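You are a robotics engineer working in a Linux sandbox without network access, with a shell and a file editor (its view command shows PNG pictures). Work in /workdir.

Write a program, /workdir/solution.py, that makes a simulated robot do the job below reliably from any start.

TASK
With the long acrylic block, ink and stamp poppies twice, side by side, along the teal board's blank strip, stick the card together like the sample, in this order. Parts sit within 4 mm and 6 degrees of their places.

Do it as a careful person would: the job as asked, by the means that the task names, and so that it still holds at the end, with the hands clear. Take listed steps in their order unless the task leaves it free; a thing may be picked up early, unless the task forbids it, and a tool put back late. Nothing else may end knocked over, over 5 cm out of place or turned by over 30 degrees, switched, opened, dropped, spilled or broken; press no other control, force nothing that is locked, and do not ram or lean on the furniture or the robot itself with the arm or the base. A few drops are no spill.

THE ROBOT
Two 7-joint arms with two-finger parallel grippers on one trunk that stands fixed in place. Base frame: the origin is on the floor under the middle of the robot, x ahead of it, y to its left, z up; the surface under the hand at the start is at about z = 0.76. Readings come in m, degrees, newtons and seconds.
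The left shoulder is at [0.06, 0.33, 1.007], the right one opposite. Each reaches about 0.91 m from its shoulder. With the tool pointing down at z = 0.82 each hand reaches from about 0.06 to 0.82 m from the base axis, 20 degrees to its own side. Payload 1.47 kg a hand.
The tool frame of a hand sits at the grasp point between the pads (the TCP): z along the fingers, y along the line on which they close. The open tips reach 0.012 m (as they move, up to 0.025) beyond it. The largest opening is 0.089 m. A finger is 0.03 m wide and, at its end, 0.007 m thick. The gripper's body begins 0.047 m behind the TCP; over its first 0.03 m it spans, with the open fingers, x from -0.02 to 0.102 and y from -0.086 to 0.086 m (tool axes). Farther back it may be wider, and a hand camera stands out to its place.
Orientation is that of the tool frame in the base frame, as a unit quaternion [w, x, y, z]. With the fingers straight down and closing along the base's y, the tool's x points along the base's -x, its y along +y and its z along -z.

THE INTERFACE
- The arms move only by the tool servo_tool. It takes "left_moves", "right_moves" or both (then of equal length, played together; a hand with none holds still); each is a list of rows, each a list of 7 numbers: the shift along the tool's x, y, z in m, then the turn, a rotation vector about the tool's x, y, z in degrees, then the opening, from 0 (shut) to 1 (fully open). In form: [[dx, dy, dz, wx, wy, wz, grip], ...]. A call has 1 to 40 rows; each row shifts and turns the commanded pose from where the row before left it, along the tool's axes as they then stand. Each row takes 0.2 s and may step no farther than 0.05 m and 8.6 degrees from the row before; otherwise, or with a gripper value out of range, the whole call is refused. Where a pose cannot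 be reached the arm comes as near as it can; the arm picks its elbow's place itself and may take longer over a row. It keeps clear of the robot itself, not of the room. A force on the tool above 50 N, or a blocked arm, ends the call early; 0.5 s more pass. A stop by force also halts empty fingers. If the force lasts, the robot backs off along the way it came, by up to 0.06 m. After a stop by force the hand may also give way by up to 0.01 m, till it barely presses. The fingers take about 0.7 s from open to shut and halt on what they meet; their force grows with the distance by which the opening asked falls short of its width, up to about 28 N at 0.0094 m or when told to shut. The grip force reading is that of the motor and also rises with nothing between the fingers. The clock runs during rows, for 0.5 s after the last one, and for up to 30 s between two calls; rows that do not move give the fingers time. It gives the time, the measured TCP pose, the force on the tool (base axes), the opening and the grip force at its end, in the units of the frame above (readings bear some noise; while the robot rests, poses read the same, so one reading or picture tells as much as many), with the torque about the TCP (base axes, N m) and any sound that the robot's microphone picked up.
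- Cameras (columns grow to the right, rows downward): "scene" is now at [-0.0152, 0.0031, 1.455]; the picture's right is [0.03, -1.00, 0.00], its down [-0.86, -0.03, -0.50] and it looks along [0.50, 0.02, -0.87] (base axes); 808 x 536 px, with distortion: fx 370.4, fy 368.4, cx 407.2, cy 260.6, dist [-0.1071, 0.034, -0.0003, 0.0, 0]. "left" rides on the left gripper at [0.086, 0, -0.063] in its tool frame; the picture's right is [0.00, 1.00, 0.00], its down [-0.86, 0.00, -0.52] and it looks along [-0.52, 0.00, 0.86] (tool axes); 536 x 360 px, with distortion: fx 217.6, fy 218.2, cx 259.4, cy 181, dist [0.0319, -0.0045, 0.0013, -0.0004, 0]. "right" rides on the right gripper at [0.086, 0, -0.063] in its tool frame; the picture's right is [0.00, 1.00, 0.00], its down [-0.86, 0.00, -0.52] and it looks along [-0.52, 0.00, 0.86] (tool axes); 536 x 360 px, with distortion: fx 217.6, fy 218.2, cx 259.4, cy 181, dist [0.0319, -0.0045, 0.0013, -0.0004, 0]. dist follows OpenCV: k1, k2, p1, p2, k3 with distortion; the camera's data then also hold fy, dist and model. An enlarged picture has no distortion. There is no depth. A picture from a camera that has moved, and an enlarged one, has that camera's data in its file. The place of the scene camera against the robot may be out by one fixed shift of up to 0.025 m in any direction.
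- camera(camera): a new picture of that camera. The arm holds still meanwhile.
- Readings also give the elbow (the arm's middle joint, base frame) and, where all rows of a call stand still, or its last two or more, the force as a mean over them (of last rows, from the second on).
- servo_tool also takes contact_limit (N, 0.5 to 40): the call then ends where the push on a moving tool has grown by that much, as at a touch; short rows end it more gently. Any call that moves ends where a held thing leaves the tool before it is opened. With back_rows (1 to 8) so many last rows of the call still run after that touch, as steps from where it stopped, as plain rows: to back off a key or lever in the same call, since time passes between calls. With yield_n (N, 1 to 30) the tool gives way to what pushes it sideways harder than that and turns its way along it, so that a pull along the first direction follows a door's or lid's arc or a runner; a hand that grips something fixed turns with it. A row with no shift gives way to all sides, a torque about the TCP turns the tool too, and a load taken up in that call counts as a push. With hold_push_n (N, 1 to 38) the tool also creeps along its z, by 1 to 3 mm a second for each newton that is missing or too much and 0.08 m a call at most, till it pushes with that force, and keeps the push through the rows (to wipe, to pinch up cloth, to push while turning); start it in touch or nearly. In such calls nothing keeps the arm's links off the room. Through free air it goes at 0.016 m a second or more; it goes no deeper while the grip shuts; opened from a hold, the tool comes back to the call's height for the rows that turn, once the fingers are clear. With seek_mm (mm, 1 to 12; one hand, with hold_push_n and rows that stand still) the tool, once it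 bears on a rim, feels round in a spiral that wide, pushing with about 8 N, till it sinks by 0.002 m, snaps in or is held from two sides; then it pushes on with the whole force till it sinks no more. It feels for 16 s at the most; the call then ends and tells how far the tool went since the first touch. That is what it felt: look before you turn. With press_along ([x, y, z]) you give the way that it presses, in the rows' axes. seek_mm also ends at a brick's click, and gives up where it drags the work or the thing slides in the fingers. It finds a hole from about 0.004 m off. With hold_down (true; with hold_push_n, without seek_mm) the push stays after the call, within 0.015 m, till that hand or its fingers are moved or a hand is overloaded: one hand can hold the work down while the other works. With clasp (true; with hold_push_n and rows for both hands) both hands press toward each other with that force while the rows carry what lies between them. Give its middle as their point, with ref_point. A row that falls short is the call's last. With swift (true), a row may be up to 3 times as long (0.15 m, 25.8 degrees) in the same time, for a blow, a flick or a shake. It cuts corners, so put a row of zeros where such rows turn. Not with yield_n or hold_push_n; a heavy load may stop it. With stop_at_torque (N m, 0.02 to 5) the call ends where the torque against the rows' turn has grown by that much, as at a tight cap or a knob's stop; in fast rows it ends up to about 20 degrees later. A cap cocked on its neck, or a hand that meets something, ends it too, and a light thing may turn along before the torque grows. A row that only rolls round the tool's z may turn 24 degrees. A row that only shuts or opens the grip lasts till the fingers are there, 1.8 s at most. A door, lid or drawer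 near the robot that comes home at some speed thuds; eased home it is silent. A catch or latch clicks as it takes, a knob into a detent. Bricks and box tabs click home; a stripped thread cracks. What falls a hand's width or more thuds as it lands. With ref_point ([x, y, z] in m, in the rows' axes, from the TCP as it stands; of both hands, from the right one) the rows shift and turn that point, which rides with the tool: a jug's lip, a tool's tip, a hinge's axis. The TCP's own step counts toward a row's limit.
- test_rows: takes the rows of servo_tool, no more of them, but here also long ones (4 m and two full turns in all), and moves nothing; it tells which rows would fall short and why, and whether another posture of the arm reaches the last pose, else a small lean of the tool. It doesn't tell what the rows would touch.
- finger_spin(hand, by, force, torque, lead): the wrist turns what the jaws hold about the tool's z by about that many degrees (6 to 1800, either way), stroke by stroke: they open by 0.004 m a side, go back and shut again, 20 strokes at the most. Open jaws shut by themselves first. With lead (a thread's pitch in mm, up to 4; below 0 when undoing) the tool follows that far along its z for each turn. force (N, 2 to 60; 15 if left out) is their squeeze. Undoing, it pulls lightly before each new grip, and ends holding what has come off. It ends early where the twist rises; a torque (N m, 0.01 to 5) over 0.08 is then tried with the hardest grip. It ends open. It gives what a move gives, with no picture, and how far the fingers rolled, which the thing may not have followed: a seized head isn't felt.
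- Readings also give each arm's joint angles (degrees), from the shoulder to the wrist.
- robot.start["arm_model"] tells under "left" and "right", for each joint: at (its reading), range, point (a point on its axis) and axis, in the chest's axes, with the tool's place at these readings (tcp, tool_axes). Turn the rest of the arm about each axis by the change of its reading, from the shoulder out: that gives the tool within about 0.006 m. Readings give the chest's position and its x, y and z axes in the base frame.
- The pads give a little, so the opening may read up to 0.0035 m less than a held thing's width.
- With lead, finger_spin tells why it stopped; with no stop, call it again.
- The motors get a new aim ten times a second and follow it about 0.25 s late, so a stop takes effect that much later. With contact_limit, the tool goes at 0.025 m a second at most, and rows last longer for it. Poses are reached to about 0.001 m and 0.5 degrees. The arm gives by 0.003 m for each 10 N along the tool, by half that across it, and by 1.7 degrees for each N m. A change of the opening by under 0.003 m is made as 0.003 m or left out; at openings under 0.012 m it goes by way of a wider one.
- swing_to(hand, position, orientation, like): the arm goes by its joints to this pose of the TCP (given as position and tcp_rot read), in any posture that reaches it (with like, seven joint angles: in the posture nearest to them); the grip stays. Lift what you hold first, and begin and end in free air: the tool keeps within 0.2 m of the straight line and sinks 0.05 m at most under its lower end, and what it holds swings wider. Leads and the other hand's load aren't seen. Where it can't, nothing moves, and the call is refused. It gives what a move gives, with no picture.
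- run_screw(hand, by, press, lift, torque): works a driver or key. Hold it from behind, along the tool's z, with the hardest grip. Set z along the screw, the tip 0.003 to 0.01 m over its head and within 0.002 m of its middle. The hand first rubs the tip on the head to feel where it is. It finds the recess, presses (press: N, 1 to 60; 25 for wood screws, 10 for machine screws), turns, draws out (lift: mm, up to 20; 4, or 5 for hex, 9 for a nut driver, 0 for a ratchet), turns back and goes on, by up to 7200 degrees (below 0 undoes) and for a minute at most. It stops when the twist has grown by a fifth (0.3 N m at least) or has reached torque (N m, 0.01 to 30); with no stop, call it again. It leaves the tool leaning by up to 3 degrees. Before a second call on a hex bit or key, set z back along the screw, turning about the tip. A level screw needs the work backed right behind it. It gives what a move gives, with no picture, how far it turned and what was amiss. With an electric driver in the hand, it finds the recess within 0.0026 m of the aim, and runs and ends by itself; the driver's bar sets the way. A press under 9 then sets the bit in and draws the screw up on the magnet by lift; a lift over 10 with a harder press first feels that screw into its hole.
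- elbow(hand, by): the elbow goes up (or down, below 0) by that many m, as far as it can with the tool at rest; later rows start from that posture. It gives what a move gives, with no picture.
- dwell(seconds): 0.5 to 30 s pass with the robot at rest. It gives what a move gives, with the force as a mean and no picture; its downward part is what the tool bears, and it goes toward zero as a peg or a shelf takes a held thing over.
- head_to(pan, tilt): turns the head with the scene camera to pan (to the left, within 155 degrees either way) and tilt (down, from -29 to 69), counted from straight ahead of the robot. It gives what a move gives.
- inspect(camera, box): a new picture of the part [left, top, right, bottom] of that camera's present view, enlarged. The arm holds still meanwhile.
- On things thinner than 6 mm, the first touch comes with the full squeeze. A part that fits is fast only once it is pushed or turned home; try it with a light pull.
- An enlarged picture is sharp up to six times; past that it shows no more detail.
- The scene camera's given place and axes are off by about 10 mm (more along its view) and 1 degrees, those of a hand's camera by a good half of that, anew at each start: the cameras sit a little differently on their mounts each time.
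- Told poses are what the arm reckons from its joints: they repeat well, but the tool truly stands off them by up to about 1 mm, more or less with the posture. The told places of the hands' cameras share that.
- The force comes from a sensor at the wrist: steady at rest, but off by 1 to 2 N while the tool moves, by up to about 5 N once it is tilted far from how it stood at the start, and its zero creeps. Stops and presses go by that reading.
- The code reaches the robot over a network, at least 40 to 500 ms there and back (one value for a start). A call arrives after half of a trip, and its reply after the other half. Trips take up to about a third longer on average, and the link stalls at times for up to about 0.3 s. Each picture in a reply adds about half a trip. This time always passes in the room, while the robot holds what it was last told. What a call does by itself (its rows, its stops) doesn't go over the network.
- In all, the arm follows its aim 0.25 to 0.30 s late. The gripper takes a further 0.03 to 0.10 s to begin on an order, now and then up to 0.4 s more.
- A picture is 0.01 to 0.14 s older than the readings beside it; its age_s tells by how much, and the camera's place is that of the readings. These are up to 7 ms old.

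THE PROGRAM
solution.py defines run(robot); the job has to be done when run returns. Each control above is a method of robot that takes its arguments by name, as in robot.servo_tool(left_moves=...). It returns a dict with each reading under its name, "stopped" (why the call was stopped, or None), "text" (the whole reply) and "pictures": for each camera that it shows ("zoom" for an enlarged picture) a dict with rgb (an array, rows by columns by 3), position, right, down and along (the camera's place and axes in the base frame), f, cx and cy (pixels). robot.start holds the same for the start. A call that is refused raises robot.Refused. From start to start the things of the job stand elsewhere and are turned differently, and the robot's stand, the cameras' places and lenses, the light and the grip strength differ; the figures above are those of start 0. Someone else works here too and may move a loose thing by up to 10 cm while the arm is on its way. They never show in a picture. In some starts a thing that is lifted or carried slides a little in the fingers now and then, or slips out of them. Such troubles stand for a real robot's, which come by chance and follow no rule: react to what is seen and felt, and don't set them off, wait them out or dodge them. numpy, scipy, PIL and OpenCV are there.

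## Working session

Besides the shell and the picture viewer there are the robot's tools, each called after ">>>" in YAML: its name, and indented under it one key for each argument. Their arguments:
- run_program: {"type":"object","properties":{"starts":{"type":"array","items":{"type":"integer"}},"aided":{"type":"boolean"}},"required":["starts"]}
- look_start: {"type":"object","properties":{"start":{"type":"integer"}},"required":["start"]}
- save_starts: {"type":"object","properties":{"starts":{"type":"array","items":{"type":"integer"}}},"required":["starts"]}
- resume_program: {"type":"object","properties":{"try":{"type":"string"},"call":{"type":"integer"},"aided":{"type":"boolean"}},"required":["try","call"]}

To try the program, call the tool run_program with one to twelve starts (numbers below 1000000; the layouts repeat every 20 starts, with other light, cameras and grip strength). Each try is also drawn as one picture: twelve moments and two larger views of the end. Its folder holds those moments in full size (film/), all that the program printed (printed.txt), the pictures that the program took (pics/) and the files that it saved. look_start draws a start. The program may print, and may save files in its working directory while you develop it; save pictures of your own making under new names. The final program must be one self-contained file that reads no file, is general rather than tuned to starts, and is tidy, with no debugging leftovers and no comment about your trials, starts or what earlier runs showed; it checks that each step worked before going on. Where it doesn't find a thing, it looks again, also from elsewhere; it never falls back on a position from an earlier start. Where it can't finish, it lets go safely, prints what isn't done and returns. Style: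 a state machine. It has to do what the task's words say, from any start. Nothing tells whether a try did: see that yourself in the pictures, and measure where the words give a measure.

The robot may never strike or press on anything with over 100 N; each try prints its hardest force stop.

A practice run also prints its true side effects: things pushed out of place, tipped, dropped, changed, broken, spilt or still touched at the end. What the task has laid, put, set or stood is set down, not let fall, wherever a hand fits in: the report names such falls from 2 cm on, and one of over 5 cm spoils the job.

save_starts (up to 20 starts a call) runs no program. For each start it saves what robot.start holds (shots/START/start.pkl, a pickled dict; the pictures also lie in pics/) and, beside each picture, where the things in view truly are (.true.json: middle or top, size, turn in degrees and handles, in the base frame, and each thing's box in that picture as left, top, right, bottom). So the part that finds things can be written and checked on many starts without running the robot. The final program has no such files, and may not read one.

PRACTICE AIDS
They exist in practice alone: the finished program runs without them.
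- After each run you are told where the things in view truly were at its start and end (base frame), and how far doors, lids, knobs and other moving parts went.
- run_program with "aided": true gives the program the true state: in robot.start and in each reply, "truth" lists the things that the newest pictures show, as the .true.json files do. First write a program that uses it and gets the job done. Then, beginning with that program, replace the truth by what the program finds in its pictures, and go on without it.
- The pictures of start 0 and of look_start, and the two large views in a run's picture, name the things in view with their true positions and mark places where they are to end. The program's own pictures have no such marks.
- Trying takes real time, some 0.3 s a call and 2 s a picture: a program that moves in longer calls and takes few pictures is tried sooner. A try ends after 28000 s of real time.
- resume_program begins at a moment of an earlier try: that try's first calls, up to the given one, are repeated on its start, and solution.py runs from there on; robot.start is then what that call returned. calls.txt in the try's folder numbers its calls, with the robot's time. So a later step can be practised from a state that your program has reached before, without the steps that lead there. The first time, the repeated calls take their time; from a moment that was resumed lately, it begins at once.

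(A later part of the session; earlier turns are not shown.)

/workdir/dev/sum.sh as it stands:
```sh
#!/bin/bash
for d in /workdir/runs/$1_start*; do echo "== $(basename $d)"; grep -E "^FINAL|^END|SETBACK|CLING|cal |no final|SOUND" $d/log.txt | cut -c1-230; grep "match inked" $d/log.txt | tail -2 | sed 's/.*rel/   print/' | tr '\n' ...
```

>>> run_program:
  starts: [0,2,3,12,13]
  aided: true

```text
start 0: the program ran to its end; ended at 737 s after 610 calls; force stops 0; side effects: none; picture: runs/029_start0/film.png
truly, at the start (base frame, m): long acrylic block middle [0.509, -0.301, 0.772], turned 161.0 degrees; blank strip middle [0.287, -0.112, 0.78], turned -90.0 degrees; red dotted border middle [0.365, -0.112, 0.78], turned -90.0 degrees; red dotted border middle [0.407, -0.112, 0.78], turned -90.0 degrees; green banner middle [0.403, 0.22, 0.78], turned -90.0 degrees; red paper poppy middle [0.343, 0.258, 0.78], turned -90.0 degrees; orange paper poppy middle [0.343, 0.186, 0.78], turned -90.0 degrees; black poppy centre middle [0.279, 0.258, 0.781], turned -90.0 degrees; black poppy centre middle [0.279, 0.186, 0.781], turned -90.0 degrees; black ink pad middle [0.371, -0.318, 0.769], turned 0.0 degrees; poppy field cling stamp middle [0.509, -0.301, 0.762], turned -19.0 degrees; sample card easel middle [0.404, 0.06, 0.831], turned -90.0 degrees; teal layout board middle [0.335, 0.06, 0.769], turned -90.0 degrees; cream card base middle [0.295, 0.06, 0.772], turned -90.0 degrees; dragonfly cling stamp middle [0.646, 0.248, 0.767], turned -79.0 degrees; grid paper middle [0.636, 0.098, 0.763], its own corners [[0.497, 0.314, 0.763], [0.496, -0.118, 0.763], [0.775, -0.119, 0.763], [0.776, 0.313, 0.763]], 100% lying open
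truly, at the end (base frame, m): long acrylic block middle [0.509, -0.302, 0.772], turned 160.0 degrees; blank strip middle [0.306, 0.061, 0.774], turned -90.0 degrees; red dotted border middle [0.27, 0.06, 0.774], turned -90.0 degrees; red dotted border middle [0.341, 0.06, 0.774], turned -90.0 degrees; green banner middle [0.254, 0.092, 0.774], turned -90.0 degrees; red paper poppy middle [0.251, 0.04, 0.774], turned -90.0 degrees; orange paper poppy middle [0.252, 0.008, 0.774], turned -89.0 degrees; black poppy centre middle [0.251, 0.041, 0.777], turned -90.0 degrees; black poppy centre middle [0.252, 0.01, 0.777], turned -92.0 degrees; stamp cleaner spray trigger middle [0.498, -0.62, 0.94], turned to -0.0 degrees (shut 0.0, open 20.0); stamp cleaner spray middle [0.525, -0.635, 0.872], turned -30.0 degrees; black ink pad middle [0.366, -0.317, 0.769], turned 0.0 degrees; stamp scrub pad middle [0.545, -0.5, 0.767], turned -93.0 degrees; plate of the stamping platform middle [0.576, 0.62, 0.775], turned to -0.2 degrees (shut 0.0, open 108.0); butterfly cling stamp middle [0.58, 0.62, 0.77], turned 90.0 degrees; poppy field cling stamp middle [0.509, -0.301, 0.762], turned -20.0 degrees
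truly, parts that move: plate of the stamping platform turns from 0 (shut) to 108 (open) degrees: -0.2 at the start, -0.2 to -0.2 on the way, -0.2 at the end; stamp cleaner spray trigger turns from 0 (shut) to 20 (open) degrees: -0 at the start, -0 to -0 on the way, -0 at the end; poppy stamp case lid turns from 0 (shut) to 184 (open) degrees: -0 at the start, -0 to -0 on the way, -0 at the end
The card is stamped and stuck together.

start 2: the program ran to its end; ended at 648 s after 531 calls; force stops 0; side effects: none; picture: runs/029_start2/film.png
truly, at the start (base frame, m): long acrylic block middle [0.487, -0.389, 0.772], turned -11.0 degrees; blank strip middle [0.287, -0.212, 0.78], turned -90.0 degrees; red dotted border middle [0.365, -0.212, 0.78], turned -90.0 degrees; red dotted border middle [0.407, -0.212, 0.78], turned -90.0 degrees; green banner middle [0.403, 0.12, 0.78], turned -90.0 degrees; red paper poppy middle [0.343, 0.158, 0.78], turned -90.0 degrees; orange paper poppy middle [0.343, 0.086, 0.78], turned -90.0 degrees; black poppy centre middle [0.279, 0.158, 0.781], turned -90.0 degrees; black poppy centre middle [0.279, 0.086, 0.781], turned -90.0 degrees; poppy field cling stamp middle [0.488, -0.389, 0.762], turned 169.0 degrees; black ink pad middle [0.324, -0.401, 0.769], turned -6.0 degrees; stamp cleaner spray trigger middle [0.498, -0.72, 0.94], turned to -0.0 degrees (shut 0.0, open 20.0); stamp scrub pad middle [0.545, -0.6, 0.767], turned -93.0 degrees; sample card easel middle [0.404, -0.04, 0.831], turned -90.0 degrees; black ink pad lid middle [0.699, -0.419, 0.766], turned -88.0 degrees; sponge middle [0.68, -0.53, 0.776]
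truly, at the end (base frame, m): long acrylic block middle [0.487, -0.39, 0.772], turned -10.0 degrees; blank strip middle [0.309, -0.039, 0.774], turned -90.0 degrees; red dotted border middle [0.273, -0.039, 0.774], turned -90.0 degrees; red dotted border middle [0.344, -0.039, 0.774], turned -90.0 degrees; green banner middle [0.403, 0.121, 0.78], turned -90.0 degrees; red paper poppy middle [0.343, 0.159, 0.78], turned -90.0 degrees; orange paper poppy middle [0.316, 0.085, 0.772], turned -107.0 degrees; black poppy centre middle [0.279, 0.159, 0.781], turned -90.0 degrees; black poppy centre middle [0.279, 0.087, 0.781], turned -90.0 degrees; stamp cleaner spray trigger middle [0.498, -0.72, 0.94], turned to -0.0 degrees (shut 0.0, open 20.0); black ink pad middle [0.325, -0.401, 0.769], turned -7.0 degrees; poppy field cling stamp middle [0.487, -0.39, 0.762], turned 169.0 degrees; plate of the stamping platform middle [0.576, 0.52, 0.775], turned to -0.2 degrees (shut 0.0, open 108.0); stamp cleaner spray middle [0.525, -0.735, 0.872], turned -30.0 degrees; stamp scrub pad middle [0.545, -0.6, 0.767], turned -93.0 degrees; butterfly cling stamp middle [0.58, 0.52, 0.77], turned 90.0 degrees
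truly, parts that move: stamp cleaner spray trigger turns from 0 (shut) to 20 (open) degrees: -0 at the start, -0 to -0 on the way, -0 at the end; plate of the stamping platform turns from 0 (shut) to 108 (open) degrees: -0.2 at the start, -0.2 to -0.2 on the way, -0.2 at the end
pick: stopped in row 2 (right hand): the held thing left the tool; the commanded pose is now the measured one
lay: stopped in row 6 (left hand): the held thing left the tool; the commanded pose is now the measured one
pick: the fingers landed on something at the orange poppy
pick: the fingers landed on something at the orange poppy
pick: the fingers landed on something at the orange poppy
pick: the fingers landed on something at the orange poppy
pick: the fingers landed on something at the orange poppy
pick: the fingers landed on something at the orange poppy
pick: the fingers landed on something at the orange poppy
Not done: the orange poppy is not stuck on; the red poppy is not stuck on; the banner is not stuck on; the orange poppy's centre is not stuck on; the red poppy's centre is not stuck on.

start 3: the program ran to its end; ended at 499 s after 394 calls; force stops 0; side effects: none; picture: runs/029_start3/film.png
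truly, at the start (base frame, m): long acrylic block middle [0.694, -0.15, 0.772], turned -21.0 degrees; blank strip middle [0.437, -0.012, 0.78], turned -90.0 degrees; red dotted border middle [0.515, -0.012, 0.78], turned -90.0 degrees; red dotted border middle [0.557, -0.012, 0.78], turned -90.0 degrees; green banner middle [0.553, 0.32, 0.78], turned -90.0 degrees; red paper poppy middle [0.493, 0.358, 0.78], turned -90.0 degrees; orange paper poppy middle [0.493, 0.286, 0.78], turned -90.0 degrees; black poppy centre middle [0.429, 0.358, 0.781], turned -90.0 degrees; black poppy centre middle [0.429, 0.286, 0.781], turned -90.0 degrees; sample card easel middle [0.554, 0.16, 0.831], turned -90.0 degrees; cream card base middle [0.445, 0.16, 0.772], turned -90.0 degrees; black ink pad middle [0.511, -0.225, 0.769], turned -3.0 degrees; teal layout board middle [0.485, 0.16, 0.769], turned -90.0 degrees; dragonfly cling stamp middle [0.796, 0.348, 0.767], turned -79.0 degrees; poppy stamp case lid middle [0.849, 0.4, 0.777], turned to -0.0 degrees (shut 0.0, open 184.0); poppy stamp case middle [0.848, 0.403, 0.77], turned -79.0 degrees
truly, at the end (base frame, m): long acrylic block middle [0.696, -0.151, 0.772], turned -21.0 degrees; blank strip middle [0.458, 0.16, 0.774], turned -90.0 degrees; red dotted border middle [0.422, 0.16, 0.774], turned -90.0 degrees; red dotted border middle [0.493, 0.16, 0.774], turned -90.0 degrees; green banner middle [0.553, 0.32, 0.78], turned -90.0 degrees; red paper poppy middle [0.493, 0.358, 0.78], turned -90.0 degrees; orange paper poppy middle [0.493, 0.286, 0.78], turned -90.0 degrees; black poppy centre middle [0.429, 0.358, 0.781], turned -90.0 degrees; black poppy centre middle [0.429, 0.286, 0.781], turned -90.0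 degrees; sample card easel middle [0.553, 0.16, 0.831], turned -90.0 degrees; cream card base middle [0.444, 0.16, 0.772], turned -90.0 degrees; teal layout board middle [0.484, 0.16, 0.769], turned -90.0 degrees; grid paper middle [0.786, 0.198, 0.763], its own corners [[0.647, 0.414, 0.763], [0.646, -0.018, 0.763], [0.925, -0.019, 0.763], [0.926, 0.413, 0.763]], 100% lying open; white card strip middle [0.802, 0.195, 0.765], its own corners [[0.775, 0.266, 0.766], [0.772, 0.126, 0.765], [0.829, 0.125, 0.765], [0.832, 0.265, 0.766]], 100% lying open; folded white card base middle [0.804, 0.222, 0.764], its own corners [[0.753, 0.292, 0.765], [0.753, 0.152, 0.765], [0.753, 0.152, 0.764], [0.753, 0.292, 0.764]], 52% lying open; dragonfly cling stamp middle [0.796, 0.348, 0.767], turned -79.0 degrees
truly, parts that move: poppy stamp case lid turns from 0 (shut) to 184 (open) degrees: -0 at the start, -0 to -0 on the way, -0 at the end; stamp cleaner spray trigger turns from 0 (shut) to 20 (open) degrees: -0 at the start, -0 to -0 on the way, -0 at the end
next: the right arm fell short
recover: the left arm fell short
recover: the left arm fell short
recover: the left arm fell short
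recover: the left arm fell short
recover: the left arm fell short
recover: the left arm fell short
recover: the left arm fell short
recover: the left arm fell short
finish: the right arm fell short
Not done: the orange poppy is not stuck on; the red poppy is not stuck on; the banner is not stuck on; the orange poppy's centre is not stuck on; the red poppy's centre is not stuck on.

start 12: the program ran to its end; ended at 950 s after 621 calls; force stops 0; side effects: none; picture: runs/029_start12/film.png
truly, at the start (base frame, m): long acrylic block middle [0.533, -0.257, 0.772], turned 44.0 degrees; blank strip middle [0.287, -0.112, 0.78], turned -90.0 degrees; red dotted border middle [0.365, -0.112, 0.78], turned -90.0 degrees; red dotted border middle [0.407, -0.112, 0.78], turned -90.0 degrees; green banner middle [0.403, 0.22, 0.78], turned -90.0 degrees; red paper poppy middle [0.343, 0.258, 0.78], turned -90.0 degrees; orange paper poppy middle [0.343, 0.186, 0.78], turned -90.0 degrees; black poppy centre middle [0.279, 0.258, 0.781], turned -90.0 degrees; black poppy centre middle [0.279, 0.186, 0.781], turned -90.0 degrees; sample card easel middle [0.404, 0.06, 0.831], turned -90.0 degrees; teal layout board middle [0.335, 0.06, 0.769], turned -90.0 degrees; cream card base middle [0.295, 0.06, 0.772], turned -90.0 degrees; black ink pad middle [0.332, -0.272, 0.769], turned -8.0 degrees; dragonfly cling stamp middle [0.645, 0.255, 0.767], turned -79.0 degrees; grid paper middle [0.634, 0.104, 0.763], its own corners [[0.495, 0.321, 0.763], [0.494, -0.111, 0.763], [0.773, -0.112, 0.763], [0.774, 0.32, 0.763]], 100% lying open; poppy field cling stamp middle [0.533, -0.257, 0.762], turned -136.0 degrees
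truly, at the end (base frame, m): long acrylic block middle [0.533, -0.257, 0.772], turned 44.0 degrees; blank strip middle [0.309, 0.06, 0.774], turned -90.0 degrees; red dotted border middle [0.273, 0.059, 0.774], turned -90.0 degrees; red dotted border middle [0.344, 0.06, 0.774], turned -90.0 degrees; green banner middle [0.403, 0.22, 0.78], turned -90.0 degrees; red paper poppy middle [0.31, 0.211, 0.772], turned -44.0 degrees; orange paper poppy middle [0.254, 0.008, 0.774], turned -90.0 degrees; black poppy centre middle [0.279, 0.258, 0.781], turned -90.0 degrees; black poppy centre middle [0.279, 0.186, 0.781], turned -90.0 degrees; stamp cleaner spray trigger middle [0.498, -0.62, 0.94], turned to -0.0 degrees (shut 0.0, open 20.0); stamp cleaner spray middle [0.525, -0.635, 0.872], turned -30.0 degrees; stamp scrub pad middle [0.545, -0.5, 0.767], turned -93.0 degrees; black ink pad middle [0.331, -0.271, 0.769], turned -7.0 degrees; plate of the stamping platform middle [0.576, 0.62, 0.775], turned to -0.2 degrees (shut 0.0, open 108.0); butterfly cling stamp middle [0.58, 0.62, 0.77], turned 90.0 degrees; stamping platform middle [0.588, 0.62, 0.77], turned -90.0 degrees
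truly, parts that move: plate of the stamping platform turns from 0 (shut) to 108 (open) degrees: -0.2 at the start, -0.2 to -0.2 on the way, -0.2 at the end; stamp cleaner spray trigger turns from 0 (shut) to 20 (open) degrees: -0 at the start, -0 to -0 on the way, -0 at the end
lay: stopped in row 7 (left hand): the held thing left the tool; the commanded pose is now the measured one
pick: the fingers missed the red poppy
pick: the fingers missed the red poppy
pick: the fingers missed the red poppy
pick: the fingers missed the red poppy
pick: the fingers missed the red poppy
pick: the fingers missed the red poppy
pick: the fingers missed the red poppy
Not done: the red poppy is not stuck on; the banner is not stuck on; the orange poppy's centre is not stuck on; the red poppy's centre is not stuck on.

start 13: the program ran to its end; ended at 658 s after 578 calls; force stops 0; side effects: none; picture: runs/029_start13/film.png
truly, at the start (base frame, m): long acrylic block middle [0.617, -0.414, 0.772], turned 9.0 degrees; blank strip middle [0.337, -0.212, 0.78], turned -90.0 degrees; red dotted border middle [0.415, -0.212, 0.78], turned -90.0 degrees; red dotted border middle [0.457, -0.212, 0.78], turned -90.0 degrees; green banner middle [0.453, 0.12, 0.78], turned -90.0 degrees; red paper poppy middle [0.393, 0.158, 0.78], turned -90.0 degrees; orange paper poppy middle [0.393, 0.086, 0.78], turned -90.0 degrees; black poppy centre middle [0.329, 0.158, 0.781], turned -90.0 degrees; black poppy centre middle [0.329, 0.086, 0.781], turned -90.0 degrees; sample card easel middle [0.454, -0.04, 0.831], turned -90.0 degrees; black ink pad middle [0.4, -0.427, 0.769], turned 1.0 degrees; cream card base middle [0.345, -0.04, 0.772], turned -90.0 degrees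; teal layout board middle [0.385, -0.04, 0.769], turned -90.0 degrees; poppy field cling stamp middle [0.618, -0.414, 0.762], turned -171.0 degrees; stamp cleaner spray trigger middle [0.548, -0.72, 0.94], turned to -0.0 degrees (shut 0.0, open 20.0); stamp scrub pad middle [0.595, -0.6, 0.767], turned -93.0 degrees
truly, at the end (base frame, m): long acrylic block middle [0.618, -0.413, 0.772], turned 9.0 degrees; blank strip middle [0.358, -0.04, 0.774], turned -90.0 degrees; red dotted border middle [0.322, -0.04, 0.774], turned -90.0 degrees; red dotted border middle [0.393, -0.039, 0.774], turned -90.0 degrees; green banner middle [0.304, -0.008, 0.774], turned -91.0 degrees; red paper poppy middle [0.304, -0.061, 0.774], turned -89.0 degrees; orange paper poppy middle [0.303, -0.092, 0.774], turned -93.0 degrees; black poppy centre middle [0.304, -0.061, 0.777], turned -90.0 degrees; black poppy centre middle [0.304, -0.091, 0.777], turned -90.0 degrees; black ink pad middle [0.399, -0.426, 0.769], turned 1.0 degrees; stamp cleaner spray trigger middle [0.548, -0.72, 0.94], turned to -0.0 degrees (shut 0.0, open 20.0); stamp cleaner spray middle [0.575, -0.735, 0.872], turned -30.0 degrees; stamp scrub pad middle [0.595, -0.6, 0.767], turned -93.0 degrees; plate of the stamping platform middle [0.626, 0.52, 0.775], turned to -0.2 degrees (shut 0.0, open 108.0); butterfly cling stamp middle [0.63, 0.52, 0.77], turned 90.0 degrees; poppy field cling stamp middle [0.618, -0.413, 0.762], turned -171.0 degrees
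truly, parts that move: stamp cleaner spray trigger turns from 0 (shut) to 20 (open) degrees: -0 at the start, -0 to -0 on the way, -0 at the end; plate of the stamping platform turns from 0 (shut) to 108 (open) degrees: -0.2 at the start, -0.2 to -0.2 on the way, -0.2 at the end; poppy stamp case lid turns from 0 (shut) to 184 (open) degrees: -0 at the start, -0 to -0 on the way, -0 at the end
The card is stamped and stuck together.
```

```bash
cd /workdir; dev/sum.sh 029
```

```text
== 029_start0
   cal left (294.0,59.6,-0.5) level -0.9 fix [3.7, 0.8, 3.5, 5.6, 4.7, 1.5]
   cal right (293.7,59.4,-0.2) level -0.1 fix [9.5, -1.4, -4.1, -4.0, -3.2, 0.5]
   CLING
FINAL card [0.291, 0.06, 0.772] -90.0 | blastr 2,1,0,z2 | redbor -0,0,0,z2 | redbor 3,0,0,z2 | greban 3,0,0,z2 | redpop 0,1,0,z2 | orapop 1,0,1,z2 | blacen 0,2,0,z5 | blacen 1,2,-2,z5
END 610 126 736.1
   print (0.6,0.0,-0.4) q 0.82    print (0.0,0.0,-0.6) q 0.82 
== 029_start12
   cal left (295.7,60.0,0.1) level -0.8 fix [1.8, 0.1, -3.1, 1.8, 1.2, 0.5]
   cal right (295.6,60.3,-0.0) level -0.8 fix [3.2, 4.6, -1.7, -5.4, -1.1, -1.2]
   SETBACK lay stopped in row 7 (left hand): the held thing left the tool; the commanded pose is now the measured one
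   SETBACK pick the fingers missed the red poppy
   SETBACK pick the fingers missed the red poppy
   SETBACK pick the fingers missed the red poppy
   SETBACK pick the fingers missed the red poppy
   SETBACK pick the fingers missed the red poppy
   SETBACK pick the fingers missed the red poppy
   SETBACK pick the fingers missed the red poppy
FINAL card [0.295, 0.06, 0.772] -90.0 | blastr 1,0,0,z2 | redbor -1,-1,0,z2 | redbor 1,0,0,z2 | greban 148,128,0,z8 | redpop 55,172,46,z0 | orapop -1,0,0,z2 | blacen 24,219,0,z9 | blacen 24,147,0,z9
END 621 136 948.8
   print (-0.3,2.4,-1.0) q 0.81    print (0.3,3.6,-1.0) q 0.81 
== 029_start13
   cal left (344.5,-41.4,-0.1) level -0.6 fix [-3.8, 5.1, -7.0, -8.1, 4.9, 5.9]
   cal right (344.7,-41.3,0.0) level -1.1 fix [1.2, -2.3, 12.9, -5.1, -1.8, -1.5]
   CLING
FINAL card [0.343, -0.04, 0.772] -90.0 | blastr 1,0,0,z2 | redbor -1,0,0,z2 | redbor 2,1,0,z2 | greban 1,0,-1,z2 | redpop 1,0,1,z2 | orapop -0,0,-3,z2 | blacen 1,0,0,z5 | blacen 1,1,0,z5
END 578 120 657.3
   print (-0.9,-0.9,-1.0) q 0.82    print (-1.5,-0.6,-1.0) q 0.80 
== 029_start2
   cal left (296.2,-40.3,0.4) level -1.4 fix [1.0, -0.6, -6.8, 7.0, -4.1, -5.3]
   cal right (296.4,-40.8,0.1) level -0.9 fix [0.1, -4.1, -6.1, -2.7, 3.0, 3.6]
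   SETBACK pick stopped in row 2 (right hand): the held thing left the tool; the commanded pose is now the measured one
   SETBACK lay stopped in row 6 (left hand): the held thing left the tool; the commanded pose is now the measured one
   SETBACK pick the fingers landed on something at the orange poppy
   SETBACK pick the fingers landed on something at the orange poppy
   SETBACK pick the fingers landed on something at the orange poppy
   SETBACK pick the fingers landed on something at the orange poppy
   SETBACK pick the fingers landed on something at the orange poppy
   SETBACK pick the fingers landed on something at the orange poppy
   SETBACK pick the fingers landed on something at the orange poppy
FINAL card [0.296, -0.04, 0.772] -90.0 | blastr -0,1,0,z2 | redbor -2,1,0,z2 | redbor 0,1,0,z2 | greban 147,129,0,z8 | redpop 87,220,0,z8 | orapop 60,177,-17,z0 | blacen 23,220,0,z9 | blacen 23,148,0,z9
END 531 116 648.0
   print (-0.9,0.6,-1.0) q 0.81    print (-0.3,0.0,-0.4) q 0.80 
== 029_start3
   cal left (445.2,158.8,0.2) level -0.9 fix [-4.3, 0.1, 8.8, -13.2, -8.9, 1.0]
   cal right (445.2,158.3,0.3) level -1.0 fix [2.4, 0.0, 9.0, 4.4, 2.5, -1.0]
   SETBACK next the right arm fell short
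   SETBACK recover the left arm fell short
   SETBACK recover the left arm fell short
   SETBACK recover the left arm fell short
   SETBACK recover the left arm fell short
   SETBACK recover the left arm fell short
   SETBACK recover the left arm fell short
   SETBACK recover the left arm fell short
   SETBACK recover the left arm fell short
   SETBACK finish the right arm fell short
FINAL card [0.444, 0.16, 0.772] -90.0 | blastr 1,0,0,z2 | redbor -2,0,0,z2 | redbor 1,0,0,z2 | greban 149,128,0,z8 | redpop 89,219,0,z8 | orapop 89,178,0,z8 | blacen 25,219,0,z9 | blacen 25,147,0,z9
END 394 76 498.8
   print (-0.3,-0.9,-1.0) q 0.81    print (-0.3,0.9,-0.6) q 0.78 
```

```bash
cd /workdir; awk '/^LAY orange/{f=1} f' runs/029_start2/log.txt | grep -v "^   pic\|settle off\|None q\|match pale" | awk '!/see/ || /base 77[18]/' | head -40 | cut -c1-140; echo; awk '/^LAY red poppy/{f=1} f' runs/029_start12/log.txt | grep -v "^   pic\|settle off\|None q\|match pale" | head -36 | cut -c1-140
```

```text
LAY orange poppy call 388 t 439.1 cpu 32
   aim (-41.5,-52.0,0.0)
   STOP 389 stopped in row 6 (left hand): the held thing left the tool; the commanded pose is now the measured one
      true orange paper poppy: (316, 84, 772, -107, 0)
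   SETBACK lay stopped in row 6 (left hand): the held thing left the tool; the commanded pose is now the measured one
RECOVER orange poppy call 389 t 441.0 cpu 32
   see orange poppy (316.3,76.4,-17.2) q 0.79 near (315.6,-18.1,-6.5) base 778.8 card (20.9,116.5,-17.6)
   see orange poppy (317.5,84.3,-14.7) q 0.91 near (316.3,94.2,-17.6) base 771.0 card (22.1,124.4,-15.1)
   see orange poppy (317.5,84.0,-12.7) q 0.89 near (316.3,94.2,-17.6) base 771.0 card (22.2,124.1,-13.0)
   see orange poppy (319.9,86.6,-14.2) q 0.82 near (316.3,94.2,-17.6) base 778.8 card (24.6,126.7,-14.6)
   see orange poppy (321.6,87.4,-12.5) q 0.81 near (316.3,94.2,-17.6) base 778.8 card (26.2,127.5,-12.9)
FIND orange poppy call 398 t 456.7 cpu 34
   see orange poppy (317.6,84.3,-15.4) q 0.91 near (317.5,84.0,-12.7) base 771.0 card (22.2,124.4,-15.8)
PICK orange poppy call 401 t 460.3 cpu 34
   touch True at [317.4, 84.5, 804.2] tip 779.0 low 790.1 F [-0.2, -0.5, 0.4]
   SETBACK pick the fingers landed on something at the orange poppy
RECOVER orange poppy call 405 t 464.5 cpu 34
   see orange poppy (316.8,79.9,-17.3) q 0.82 near (317.6,84.3,-15.4) base 778.8 card (21.4,120.0,-17.7)
   see orange poppy (317.6,84.0,-14.2) q 0.91 near (316.7,89.5,-17.2) base 771.0 card (22.2,124.1,-14.6)
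   see orange poppy (317.6,84.0,-14.2) q 0.89 near (316.7,89.5,-17.2) base 771.0 card (22.2,124.1,-14.6)
   see orange poppy (320.1,86.2,-14.2) q 0.81 near (316.7,89.5,-17.2) base 778.8 card (24.7,126.3,-14.6)
   see orange poppy (321.6,87.4,-14.2) q 0.81 near (316.7,89.5,-17.2) base 778.8 card (26.2,127.4,-14.6)
FIND orange poppy call 414 t 479.8 cpu 35
   see orange poppy (317.7,84.3,-15.3) q 0.91 near (317.6,84.0,-14.2) base 771.0 card (22.3,124.4,-15.7)
PICK orange poppy call 417 t 483.5 cpu 35
      true red dotted border: (273, -39, 774, -90, 0)
      true orange paper poppy: (316, 85, 772, -107, 0)
   touch True at [316.8, 84.8, 803.7] tip 778.5 low 790.1 F [-1.3, -0.4, 1.8]
   SETBACK pick the fingers landed on something at the orange poppy
RECOVER orange poppy call 421 t 487.9 cpu 35
   see orange poppy (316.7,80.2,-15.5) q 0.80 near (317.7,84.3,-15.3) base 778.8 card (21.3,120.3,-15.9)
   see orange poppy (317.9,84.8,-14.5) q 0.91 near (316.5,89.8,-15.5) base 771.0 card (22.5,124.9,-14.9)
   see orange poppy (317.4,84.4,-14.1) q 0.89 near (316.5,89.8,-15.5) base 771.0 card (22.1,124.5,-14.5)
   see orange poppy (320.2,86.9,-14.1) q 0.82 near (316.5,89.8,-15.5) base 778.8 card (24.9,127.0,-14.5)
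   see orange poppy (321.3,87.7,-12.7) q 0.81 near (316.5,89.8,-15.5) base 778.8 card (25.9,127.7,-13.1)
FIND orange poppy call 430 t 503.1 cpu 37
PICK orange poppy call 433 t 506.7 cpu 37
   touch True at [318.8, 85.6, 804.4] tip 779.2 low 791.7 F [-0.7, -0.1, 2.1]
   SETBACK pick the fingers landed on something at the orange poppy
RECOVER orange poppy call 437 t 511.1 cpu 37

LAY red poppy call 430 t 632.5 cpu 39
   aim (-41.2,-21.0,0.0)
   STOP 431 stopped in row 7 (left hand): the held thing left the tool; the commanded pose is now the measured one
      true red paper poppy: (311, 209, 772, -44, 0)
   SETBACK lay stopped in row 7 (left hand): the held thing left the tool; the commanded pose is now the measured one
RECOVER red poppy call 431 t 635.3 cpu 39
   see red poppy (311.9,218.4,-26.2) q 0.96 near (313.1,142.3,0.6) base 760.0 card (16.6,158.3,-26.4)
   see red poppy (311.8,208.2,-25.4) q 0.94 near (313.1,142.3,0.6) base 772.6 card (16.5,148.1,-25.5)
   see red poppy (311.7,203.4,-25.4) q 0.90 near (313.1,142.3,0.6) base 778.8 card (16.4,143.3,-25.5)
   see red poppy (313.9,212.4,-25.4) q 0.95 near (311.9,218.4,-26.2) base 760.0 card (18.6,152.3,-25.5)
   see red poppy (315.1,214.9,-26.2) q 0.96 near (311.9,218.4,-26.2) base 760.0 card (19.8,154.8,-26.4)
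   see red poppy (311.8,209.4,-26.1) q 0.97 near (311.9,218.4,-26.2) base 771.0 card (16.5,149.3,-26.2)
   see red poppy (311.9,209.5,-26.1) q 0.97 near (311.9,218.4,-26.2) base 771.0 card (16.5,149.4,-26.2)
   see red poppy (311.5,208.8,-25.5) q 0.96 near (311.9,218.4,-26.2) base 772.6 card (16.2,148.7,-25.7)
   see red poppy (311.4,208.7,-26.1) q 0.96 near (311.9,218.4,-26.2) base 772.6 card (16.1,148.6,-26.2)
   see red poppy (311.1,208.2,-25.2) q 0.94 near (311.9,218.4,-26.2) base 775.0 card (15.8,148.1,-25.4)
   see red poppy (310.9,207.5,-25.5) q 0.93 near (311.9,218.4,-26.2) base 775.0 card (15.6,147.4,-25.7)
   see red poppy (310.5,207.1,-25.2) q 0.90 near (311.9,218.4,-26.2) base 778.8 card (15.1,147.0,-25.4)
   see red poppy (309.6,205.6,-25.2) q 0.89 near (311.9,218.4,-26.2) base 778.8 card (14.3,145.5,-25.4)
   see red poppy (310.2,206.4,-25.5) q 0.86 near (311.9,218.4,-26.2) base 781.2 card (14.9,146.3,-25.7)
   see red poppy (309.2,204.4,-25.2) q 0.86 near (311.9,218.4,-26.2) base 781.2 card (13.9,144.3,-25.4)
FIND red poppy call 440 t 646.5 cpu 41
   see red poppy (311.6,209.6,-26.1) q 0.98 near (311.9,209.5,-26.1) base 771.0 card (16.3,149.5,-26.2)
PICK red poppy call 447 t 656.5 cpu 41
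   touch True at [312.4, 209.4, 796.4] tip 771.2 low 790.1 F [-0.1, 0.3, 0.5]
      true red paper poppy: (312, 209, 772, -44, 0)
   open 21.3 gap 21.1 gf 0.0 at [313.4, 209.1, 799.0] F [0.5, -0.5, 3.6]
   SETBACK pick the fingers missed the red poppy
RECOVER red poppy call 455 t 669.6 cpu 41
   see red poppy (312.5,214.8,-26.1) q 0.97 near (311.6,209.6,-26.1) base 760.0 card (17.2,154.7,-26.2)
   see red poppy (312.5,208.5,-25.2) q 0.96 near (311.6,209.6,-26.1) base 772.6 card (17.2,148.4,-25.4)
   see red poppy (312.5,205.2,-25.8) q 0.92 near (311.6,209.6,-26.1) base 778.8 card (17.2,145.1,-26.0)
   see red poppy (308.9,207.3,-26.5) q 0.95 near (312.5,214.8,-26.1) base 760.0 card (13.5,147.2,-26.6)
   see red poppy (306.5,205.8,-26.9) q 0.96 near (312.5,214.8,-26.1) base 760.0 card (11.1,145.7,-27.0)
   see red poppy (312.8,209.7,-26.8) q 0.97 near (312.5,214.8,-26.1) base 771.0 card (17.4,149.7,-26.9)
   see red poppy (312.7,209.5,-26.8) q 0.97 near (312.5,214.8,-26.1) base 771.0 card (17.3,149.4,-26.9)
```

```bash
cd /workdir; ls; ls runs | tail -20; wc -l dev/parts/*; cat dev/build.sh; cat dev/sum.sh
```

```text
dev
pics
runs
shots
solution.py
start0
016_start0
017_start0
018_start0
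019_start0
020_start0
021_start0
021_start1
021_start10
022_start10
023_start10
024_start10
025_start10
026_start10
027_start10
028_start10
029_start0
029_start12
029_start13
029_start2
029_start3
  113 dev/parts/p1_geometry.py
  231 dev/parts/p2_vision.py
  126 dev/parts/p3_things.py
  175 dev/parts/p4_hand.py
  563 dev/parts/p5_job.py
 1208 total
#!/bin/bash
cd /workdir/dev
cat parts/p[1-5]_*.py > sol.py
if [ "$1" = final ]; then cp sol.py ../solution.py; else cat sol.py wrap.py > ../solution.py; fi
python3 -c "import sol" && wc -l sol.py
#!/bin/bash
for d in /workdir/runs/$1_start*; do echo "== $(basename $d)"; grep -E "^FINAL|^END|SETBACK|CLING|cal |no final|SOUND" $d/log.txt | cut -c1-230; grep "match inked" $d/log.txt | tail -2 | sed 's/.*rel/   print/' | tr '\n' ' '; echo; done
```

```bash
cd /workdir; cat dev/parts/p1_geometry.py dev/parts/p2_vision.py
```

```text
"""Stamp two poppy prints on the blank strip, then stick the card together like the sample.

Flat things are described in their own frame: axis a points to the top of the finished
card, axis b to its left. Sizes in the drawings are in mm, everything else is in m,
degrees and N. The job itself is the state machine `Job` at the end of the file.
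"""
from dataclasses import dataclass, field
from enum import Enum, auto

import cv2
import numpy as np
from scipy.optimize import least_squares
from scipy.spatial.transform import Rotation

MM = 0.001

# Heights in the base frame. Each hand ties its own readings to them by touching the card.
TABLE_Z = 0.760
LABEL_Z = 0.764          # back of the stamp, seen through the block
BOARD_Z = 0.771
CARD_Z = 0.7726
FELT_Z = 0.778
STAND_Z = 0.7788         # top of the little stands that hold the parts ready
EASEL_Z = 0.892
TRAVEL_Z = 0.94          # an empty hand clears the easel here
PAPER = 0.0024           # thickness of a part with its sticky foam


# ---------------------------------------------------------------- plane geometry

def rot2(degrees):
    c, s = np.cos(np.radians(degrees)), np.sin(np.radians(degrees))
    return np.array([[c, -s], [s, c]])


def wrap(degrees, period=360.0):
    return (degrees + period / 2) % period - period / 2


def lift(xy, z):
    xy = np.asarray(xy, float)
    return np.concatenate([xy, np.broadcast_to(z, xy.shape[:-1])[..., None]], axis=-1)


def prism(outline, low, high):
    return np.vstack([lift(outline, low), lift(outline, high)])


def rectangle(a, b, centre=(0, 0)):
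    return (np.array([[-a, -b], [a, -b], [a, b], [-a, b]]) / 2 + centre) * MM


def circle(radius, centre=(0, 0), degrees=np.arange(0, 360, 10)):
    turn = np.radians(degrees)
    return (radius * np.stack([np.cos(turn), np.sin(turn)], axis=1) + centre) * MM


def depth_in(outline, xy):
    """How far a point lies inside an outline; negative outside."""
    return cv2.pointPolygonTest(np.float32(outline / MM), tuple(float(v) for v in xy / MM), True) * MM


def edge_points(outline, spacing):
    """Points along an anticlockwise outline, with their outward normals."""
    points, normals = [], []
    for p, q in zip(outline, np.roll(outline, -1, axis=0)):
        length = np.linalg.norm(q - p)
        if length > 0:
            count = max(1, int(length / spacing))
            points += [p + (q - p) * (i + 0.5) / count for i in range(count)]
            normals += [np.array([q[1] - p[1], p[0] - q[0]]) / length] * count
    return np.array(points), np.array(normals)


def clearance(outline, others):
    """The least gap between an outline and others; negative where they overlap."""
    points = np.vstack([outline, edge_points(outline, 2 * MM)[0]])
    return min((-depth_in(other, point) for other in others for point in points), default=1.0)


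class Pose:
    """Place and turn of a flat thing. p * q is q, given in p's frame, seen from outside."""

    def __init__(self, xy=(0, 0), yaw=0.0):
        self.xy, self.yaw = np.array(xy, float), float(yaw)

    def at(self, local):
        return self.xy + np.asarray(local, float) @ rot2(self.yaw).T

    def local(self, xy):
        return (np.asarray(xy, float) - self.xy) @ rot2(self.yaw)

    def inverse(self):
        return Pose(self.local((0, 0)), -self.yaw)

    def __mul__(self, other):
        return Pose(self.at(other.xy), self.yaw + other.yaw)

    def distance(self, other):
        return float(np.linalg.norm(self.xy - other.xy))

    def close_to(self, other, distance, degrees, period=360.0):
        return self.distance(other) <= distance and abs(wrap(self.yaw - other.yaw, period)) <= degrees

    def turned_towards(self, yaw, period):
        """The same pose of a symmetric thing, named by the turn that is nearest to yaw."""
        return Pose(self.xy, yaw + wrap(self.yaw - yaw, period))


def spot(a, b, yaw=0.0):
    return Pose((a * MM, b * MM), yaw)


# ---------------------------------------------------------------- colours

def ramp(value, low, high):
    return np.clip((value - low) / (high - low), 0, 1)


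def warmth(rgb):
    return (rgb[..., 0] - rgb[..., 1]) / (rgb[..., 0] + rgb[..., 1] + 10)


def yellowness(rgb):
    return (rgb[..., 1] - rgb[..., 2]) / (rgb[..., 1] + rgb[..., 2] + 10)


def teal(rgb):
    return ramp(warmth(rgb), -0.05, -0.17) * ramp(rgb.max(axis=-1), 30, 60)


def pale(rgb):
    return ramp(warmth(rgb), -0.17, -0.04) * ramp(rgb.max(axis=-1), 30, 70)


def white(rgb):
    return pale(rgb) * ramp(yellowness(rgb), 0.12, 0.05)


def red(rgb):
    return ramp(warmth(rgb) - np.maximum(yellowness(rgb), 0), 0.08, 0.35)


def orange(rgb):
    return ramp(yellowness(rgb), 0.08, 0.33) * ramp(warmth(rgb), -0.1, 0.05)


def green(rgb):
    return ramp(yellowness(rgb), 0.04, 0.22) * ramp(warmth(rgb), -0.02, -0.14)


def black(rgb):
    return ramp(rgb.max(axis=-1), 120, 50) * ramp(np.abs(warmth(rgb)), 0.2, 0.08)


def navy(rgb):
    rgb = cv2.GaussianBlur(rgb, (0, 0), 0.8)
    return ramp(warmth(rgb) + yellowness(rgb), -0.08, -0.3) * ramp(rgb.max(axis=-1), 150, 100)


def brightness(rgb):
    return rgb[..., 2] / 128


def inked(rgb):
    """Thin dark marks, whatever the light on the paper around them."""
    grey = rgb.mean(axis=-1)
    return 2 * (1 - grey / (cv2.morphologyEx(grey, cv2.MORPH_CLOSE, np.ones((13, 13))) + 5))


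# ---------------------------------------------------------------- pictures

class View:
    """A picture with its camera. fix corrects the told mount: a shift and a rotation vector."""

    def __init__(self, picture, fix=np.zeros(6)):
        self.picture = picture
        told = np.array([picture['right'], picture['down'], picture['along']], float).T
        self.origin = np.array(picture['position'], float) + told @ fix[:3]
        self.axes = told @ Rotation.from_rotvec(fix[3:]).as_matrix()
        self.focal = np.array([picture['f'], picture.get('fy', picture['f'])], float)
        self.centre = np.array([picture['cx'], picture['cy']], float)
        self.dist = np.array(picture.get('dist', np.zeros(5)), float)
        self.clear = np.ones(picture['rgb'].shape[:2], np.uint8)

    def project(self, points):
        seen = (points - self.origin) @ self.axes
        flat = np.clip(seen[..., :2] / np.maximum(seen[..., 2:], 1e-3), -1.8, 1.8)
        x, y = flat[..., 0], flat[..., 1]
        k1, k2, p1, p2, k3 = self.dist
        r2 = x * x + y * y
        radial = 1 + r2 * (k1 + r2 * (k2 + r2 * k3))
        bent = np.stack([x * radial + 2 * p1 * x * y + p2 * (r2 + 2 * x * x),
                         y * radial + 2 * p2 * x * y + p1 * (r2 + 2 * y * y)], axis=-1)
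        return bent * self.focal + self.centre

    def ground(self, pixels, z):
        """Where the rays through these pixels meet the level z."""
        flat = ((pixels - self.centre) / self.focal).reshape(-1, 1, 2)
        rays = lift(cv2.undistortPoints(flat, np.eye(3), self.dist).reshape(-1, 2), 1.0) @ self.axes.T
        return self.origin[:2] + rays[:, :2] * ((z - self.origin[2]) / rays[:, 2:])

    def hide(self, corners):
        """Leave the convex body with these corners out of all measurements."""
        body = (corners[:, None] + (corners - corners[:, None]) * np.linspace(0, 1, 9)[:, None, None, None])
        body = body.reshape(-1, 3)
        body = body[(body - self.origin) @ self.axes[:, 2] > 0.005]
        if len(body) >= 3:
            cv2.fillConvexPoly(self.clear, cv2.convexHull(self.project(body).astype(np.int32)), 0)

    def sample(self, colour, points, blur=0.0):
        """A colour measure at a 2-D array of points, and which of them are in sight."""
        pixels = self.project(points).astype(np.float32)
        measure = colour(self.picture['rgb'].astype(np.float32)).astype(np.float32)
        if blur:
            distance = np.linalg.norm(points.mean(axis=(0, 1)) - self.origin)
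            measure = cv2.GaussianBlur(measure, (0, 0), blur * self.focal[0] / distance)
        return (cv2.remap(measure, pixels, None, cv2.INTER_LINEAR),
                cv2.remap(self.clear, pixels, None, cv2.INTER_NEAREST).astype(np.float32))

    def plan(self, colour, pose, z, half, cell, blur=0.0):
        """The level z around a pose as seen from above; columns run along a, rows along b."""
        a, b = (np.arange(-n, n + 1) * cell for n in np.broadcast_to(half, 2))
        return self.sample(colour, lift(pose.at(np.stack(np.meshgrid(a, b), axis=-1)), z), blur)


class Pattern:
    """How a flat thing looks from above in one colour measure: values, and where they count."""

    def __init__(self, colour, outline, band, cell=0.25 * MM, blur=0.5 * MM, least=0.6):
        """A filled outline, judged within band of its edge; a match must reach the quality least."""
        self.colour, self.band, self.cell, self.blur, self.least = colour, band, cell, blur, least
        self.extent = np.abs(outline).max(axis=0) + band
        self.half = np.ceil(self.extent / cell).astype(int)
        self.values = np.zeros(2 * self.half[::-1] + 1, np.float32)
        self.paint(outline, 1.0)
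        inside = self.values.astype(np.uint8)
        from_edge = sum(cv2.distanceTransform(side, cv2.DIST_L2, 3) for side in (inside, 1 - inside))
        self.inside = self.values.copy()
        self.weights = np.float32(from_edge * cell <= band)

    def paint(self, outline, value):
        corners = np.round((outline / self.cell + self.half) * 16).astype(np.int32)
        cv2.fillPoly(self.values, [corners], value, shift=4)

    def resampled(self, cell, blur):
        half = np.ceil(self.extent / cell).astype(int)
        scale = self.cell / cell
        shrink = np.column_stack([np.eye(2) * scale, half - self.half * scale])
        soft = [cv2.GaussianBlur(self.values, (0, 0), blur / self.cell),
                cv2.GaussianBlur(self.weights, (0, 0), 0.4 / scale)]
        return half, [cv2.warpAffine(layer, shrink, tuple(int(n) for n in 2 * half + 1)) for layer in soft]


def correlate(image, clear, values, weights):
    """Normalised correlation over the pixels in sight, for every shift of the pattern."""
    def total(layer, kernel):
        return cv2.matchTemplate(layer, kernel, cv2.TM_CCORR)

    values = values - np.float32(np.average(values, weights=weights))
    count = total(clear, weights) + 1e-3
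    image_sum, pattern_sum = total(clear * image, weights), total(clear, weights * values)
    image_spread = total(clear * image ** 2, weights) - image_sum ** 2 / count
    pattern_spread = total(clear, weights * values ** 2) - pattern_sum ** 2 / count
    shared = total(clear * image, weights * values) - image_sum * pattern_sum / count
    spread = np.maximum(pattern_spread * (image_spread + 0.004 * count), 1e-6)
    in_sight = pattern_spread / np.sum(weights * values ** 2)
    return shared / np.sqrt(spread) * ramp(in_sight, 0.2, 0.4)


def best_pose(view, pattern, near, z, reach, turn, cell):
    """One pass over all shifts within reach and all turns within turn, on a grid of cell."""
    blur = max(0.6 * cell, pattern.blur)
    half, (values, weights) = pattern.resampled(cell, blur)
    shifts = int(np.ceil(reach / cell))
    radius = int(np.hypot(*half) + 1.42 * shifts) + 1
    layers = view.plan(pattern.colour, near, z, radius, cell, 0.8 * blur)
    step = np.degrees(1.5 / np.hypot(*half))
    steps = int(np.ceil(turn / step))
    best = Pose(near.xy, near.yaw), -1.0
    for yaw in np.linspace(-turn, turn, 2 * steps + 1):
        turned = np.column_stack([rot2(yaw), radius - rot2(yaw) @ (half + shifts)])
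        size = tuple(int(n) for n in 2 * (half + shifts) + 1)
        image, clear = (cv2.warpAffine(layer, turned, size, flags=cv2.INTER_LINEAR | cv2.WARP_INVERSE_MAP)
                        for layer in layers)
        _, quality, _, peak = cv2.minMaxLoc(correlate(image, clear, values, weights))
        if quality > best[1]:
            best = near * Pose(yaw=yaw) * Pose((np.array(peak) - shifts) * cell), quality
    return best, step


def match(view, pattern, near, z, reach, turn):
    """The pose at level z where the pattern fits best, from coarse to fine, and how well it fits."""
    cell = max(min(reach / 8, pattern.band / 2), pattern.cell)
    while True:
        (near, quality), step = best_pose(view, pattern, near, z, reach, turn, cell)
        if cell <= pattern.cell:
            return near, quality
        reach, turn, cell = 2 * cell, min(turn, 1.5 * step), max(cell / 2.5, pattern.cell)


def find_edges(view, points, normals, z, reach):
    """Where pale paper gives way to teal along each normal, and which of them are sound."""
    steps = np.linspace(-reach, reach, 41)
    lines = lift(points[:, None] + steps[:, None] * normals[:, None], z)
    profile, clear = view.sample(lambda rgb: rgb[..., 0], lines)
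    fall = -np.gradient(cv2.GaussianBlur(profile, (9, 1), 1.5), axis=1)
    peak = fall.max(axis=1)
    around_peak = np.abs(np.arange(len(steps)) - fall.argmax(axis=1)[:, None]) <= 8
    weight = np.maximum(fall - 0.5 * peak[:, None], 0) * around_peak + 1e-12
    offset = weight @ steps / weight.sum(axis=1)
    sound = clear.all(axis=1) & (np.abs(offset) < 0.85 * reach)
    if sound.any():
        sound &= peak > 0.25 * np.median(peak[sound])
    return points + offset[:, None] * normals, sound


def fit_camera(sightings):
    """From (view, rough pose) of the card seen several ways: the camera's fix, the card's
    pose, and the share of its edge that agrees with them."""
    points, normals = edge_points(CARD_OUTLINE, 3 * MM)
    views, poses = zip(*sightings)
    fix, card = np.zeros(6), poses[-1]
    for reach in (8 * MM, 4 * MM, 2.5 * MM):
        edges = []
        for view, pose in zip(views, poses):
            view = View(view.picture, fix)
            found, sound = find_edges(view, pose.at(points), normals @ rot2(pose.yaw).T, CARD_Z, reach)
            if sound.sum() > 10:
                edges.append((view.picture, view.project(lift(found[sound], CARD_Z)), sound))

        def misfit(x):
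            pose = Pose(x[6:8], x[8])
            gaps = [np.sum((pose.local(View(picture, x[:6]).ground(pixels, CARD_Z)) - points[sound])
                           * normals[sound], axis=1) / MM for picture, pixels, sound in edges]
            return np.concatenate(gaps + [x[:3] / 0.01, x[3:6] / 0.02])

        fit = least_squares(misfit, np.r_[fix, card.xy, card.yaw], loss='cauchy', f_scale=0.4,
                            x_scale=[1e-3] * 8 + [0.1])
        fix, card = fit.x[:6], Pose(fit.x[6:8], fit.x[8])
        poses = [card] * len(views)
    return fix, card, np.sum(np.abs(fit.fun) < 0.6) / (len(points) * len(views))
```

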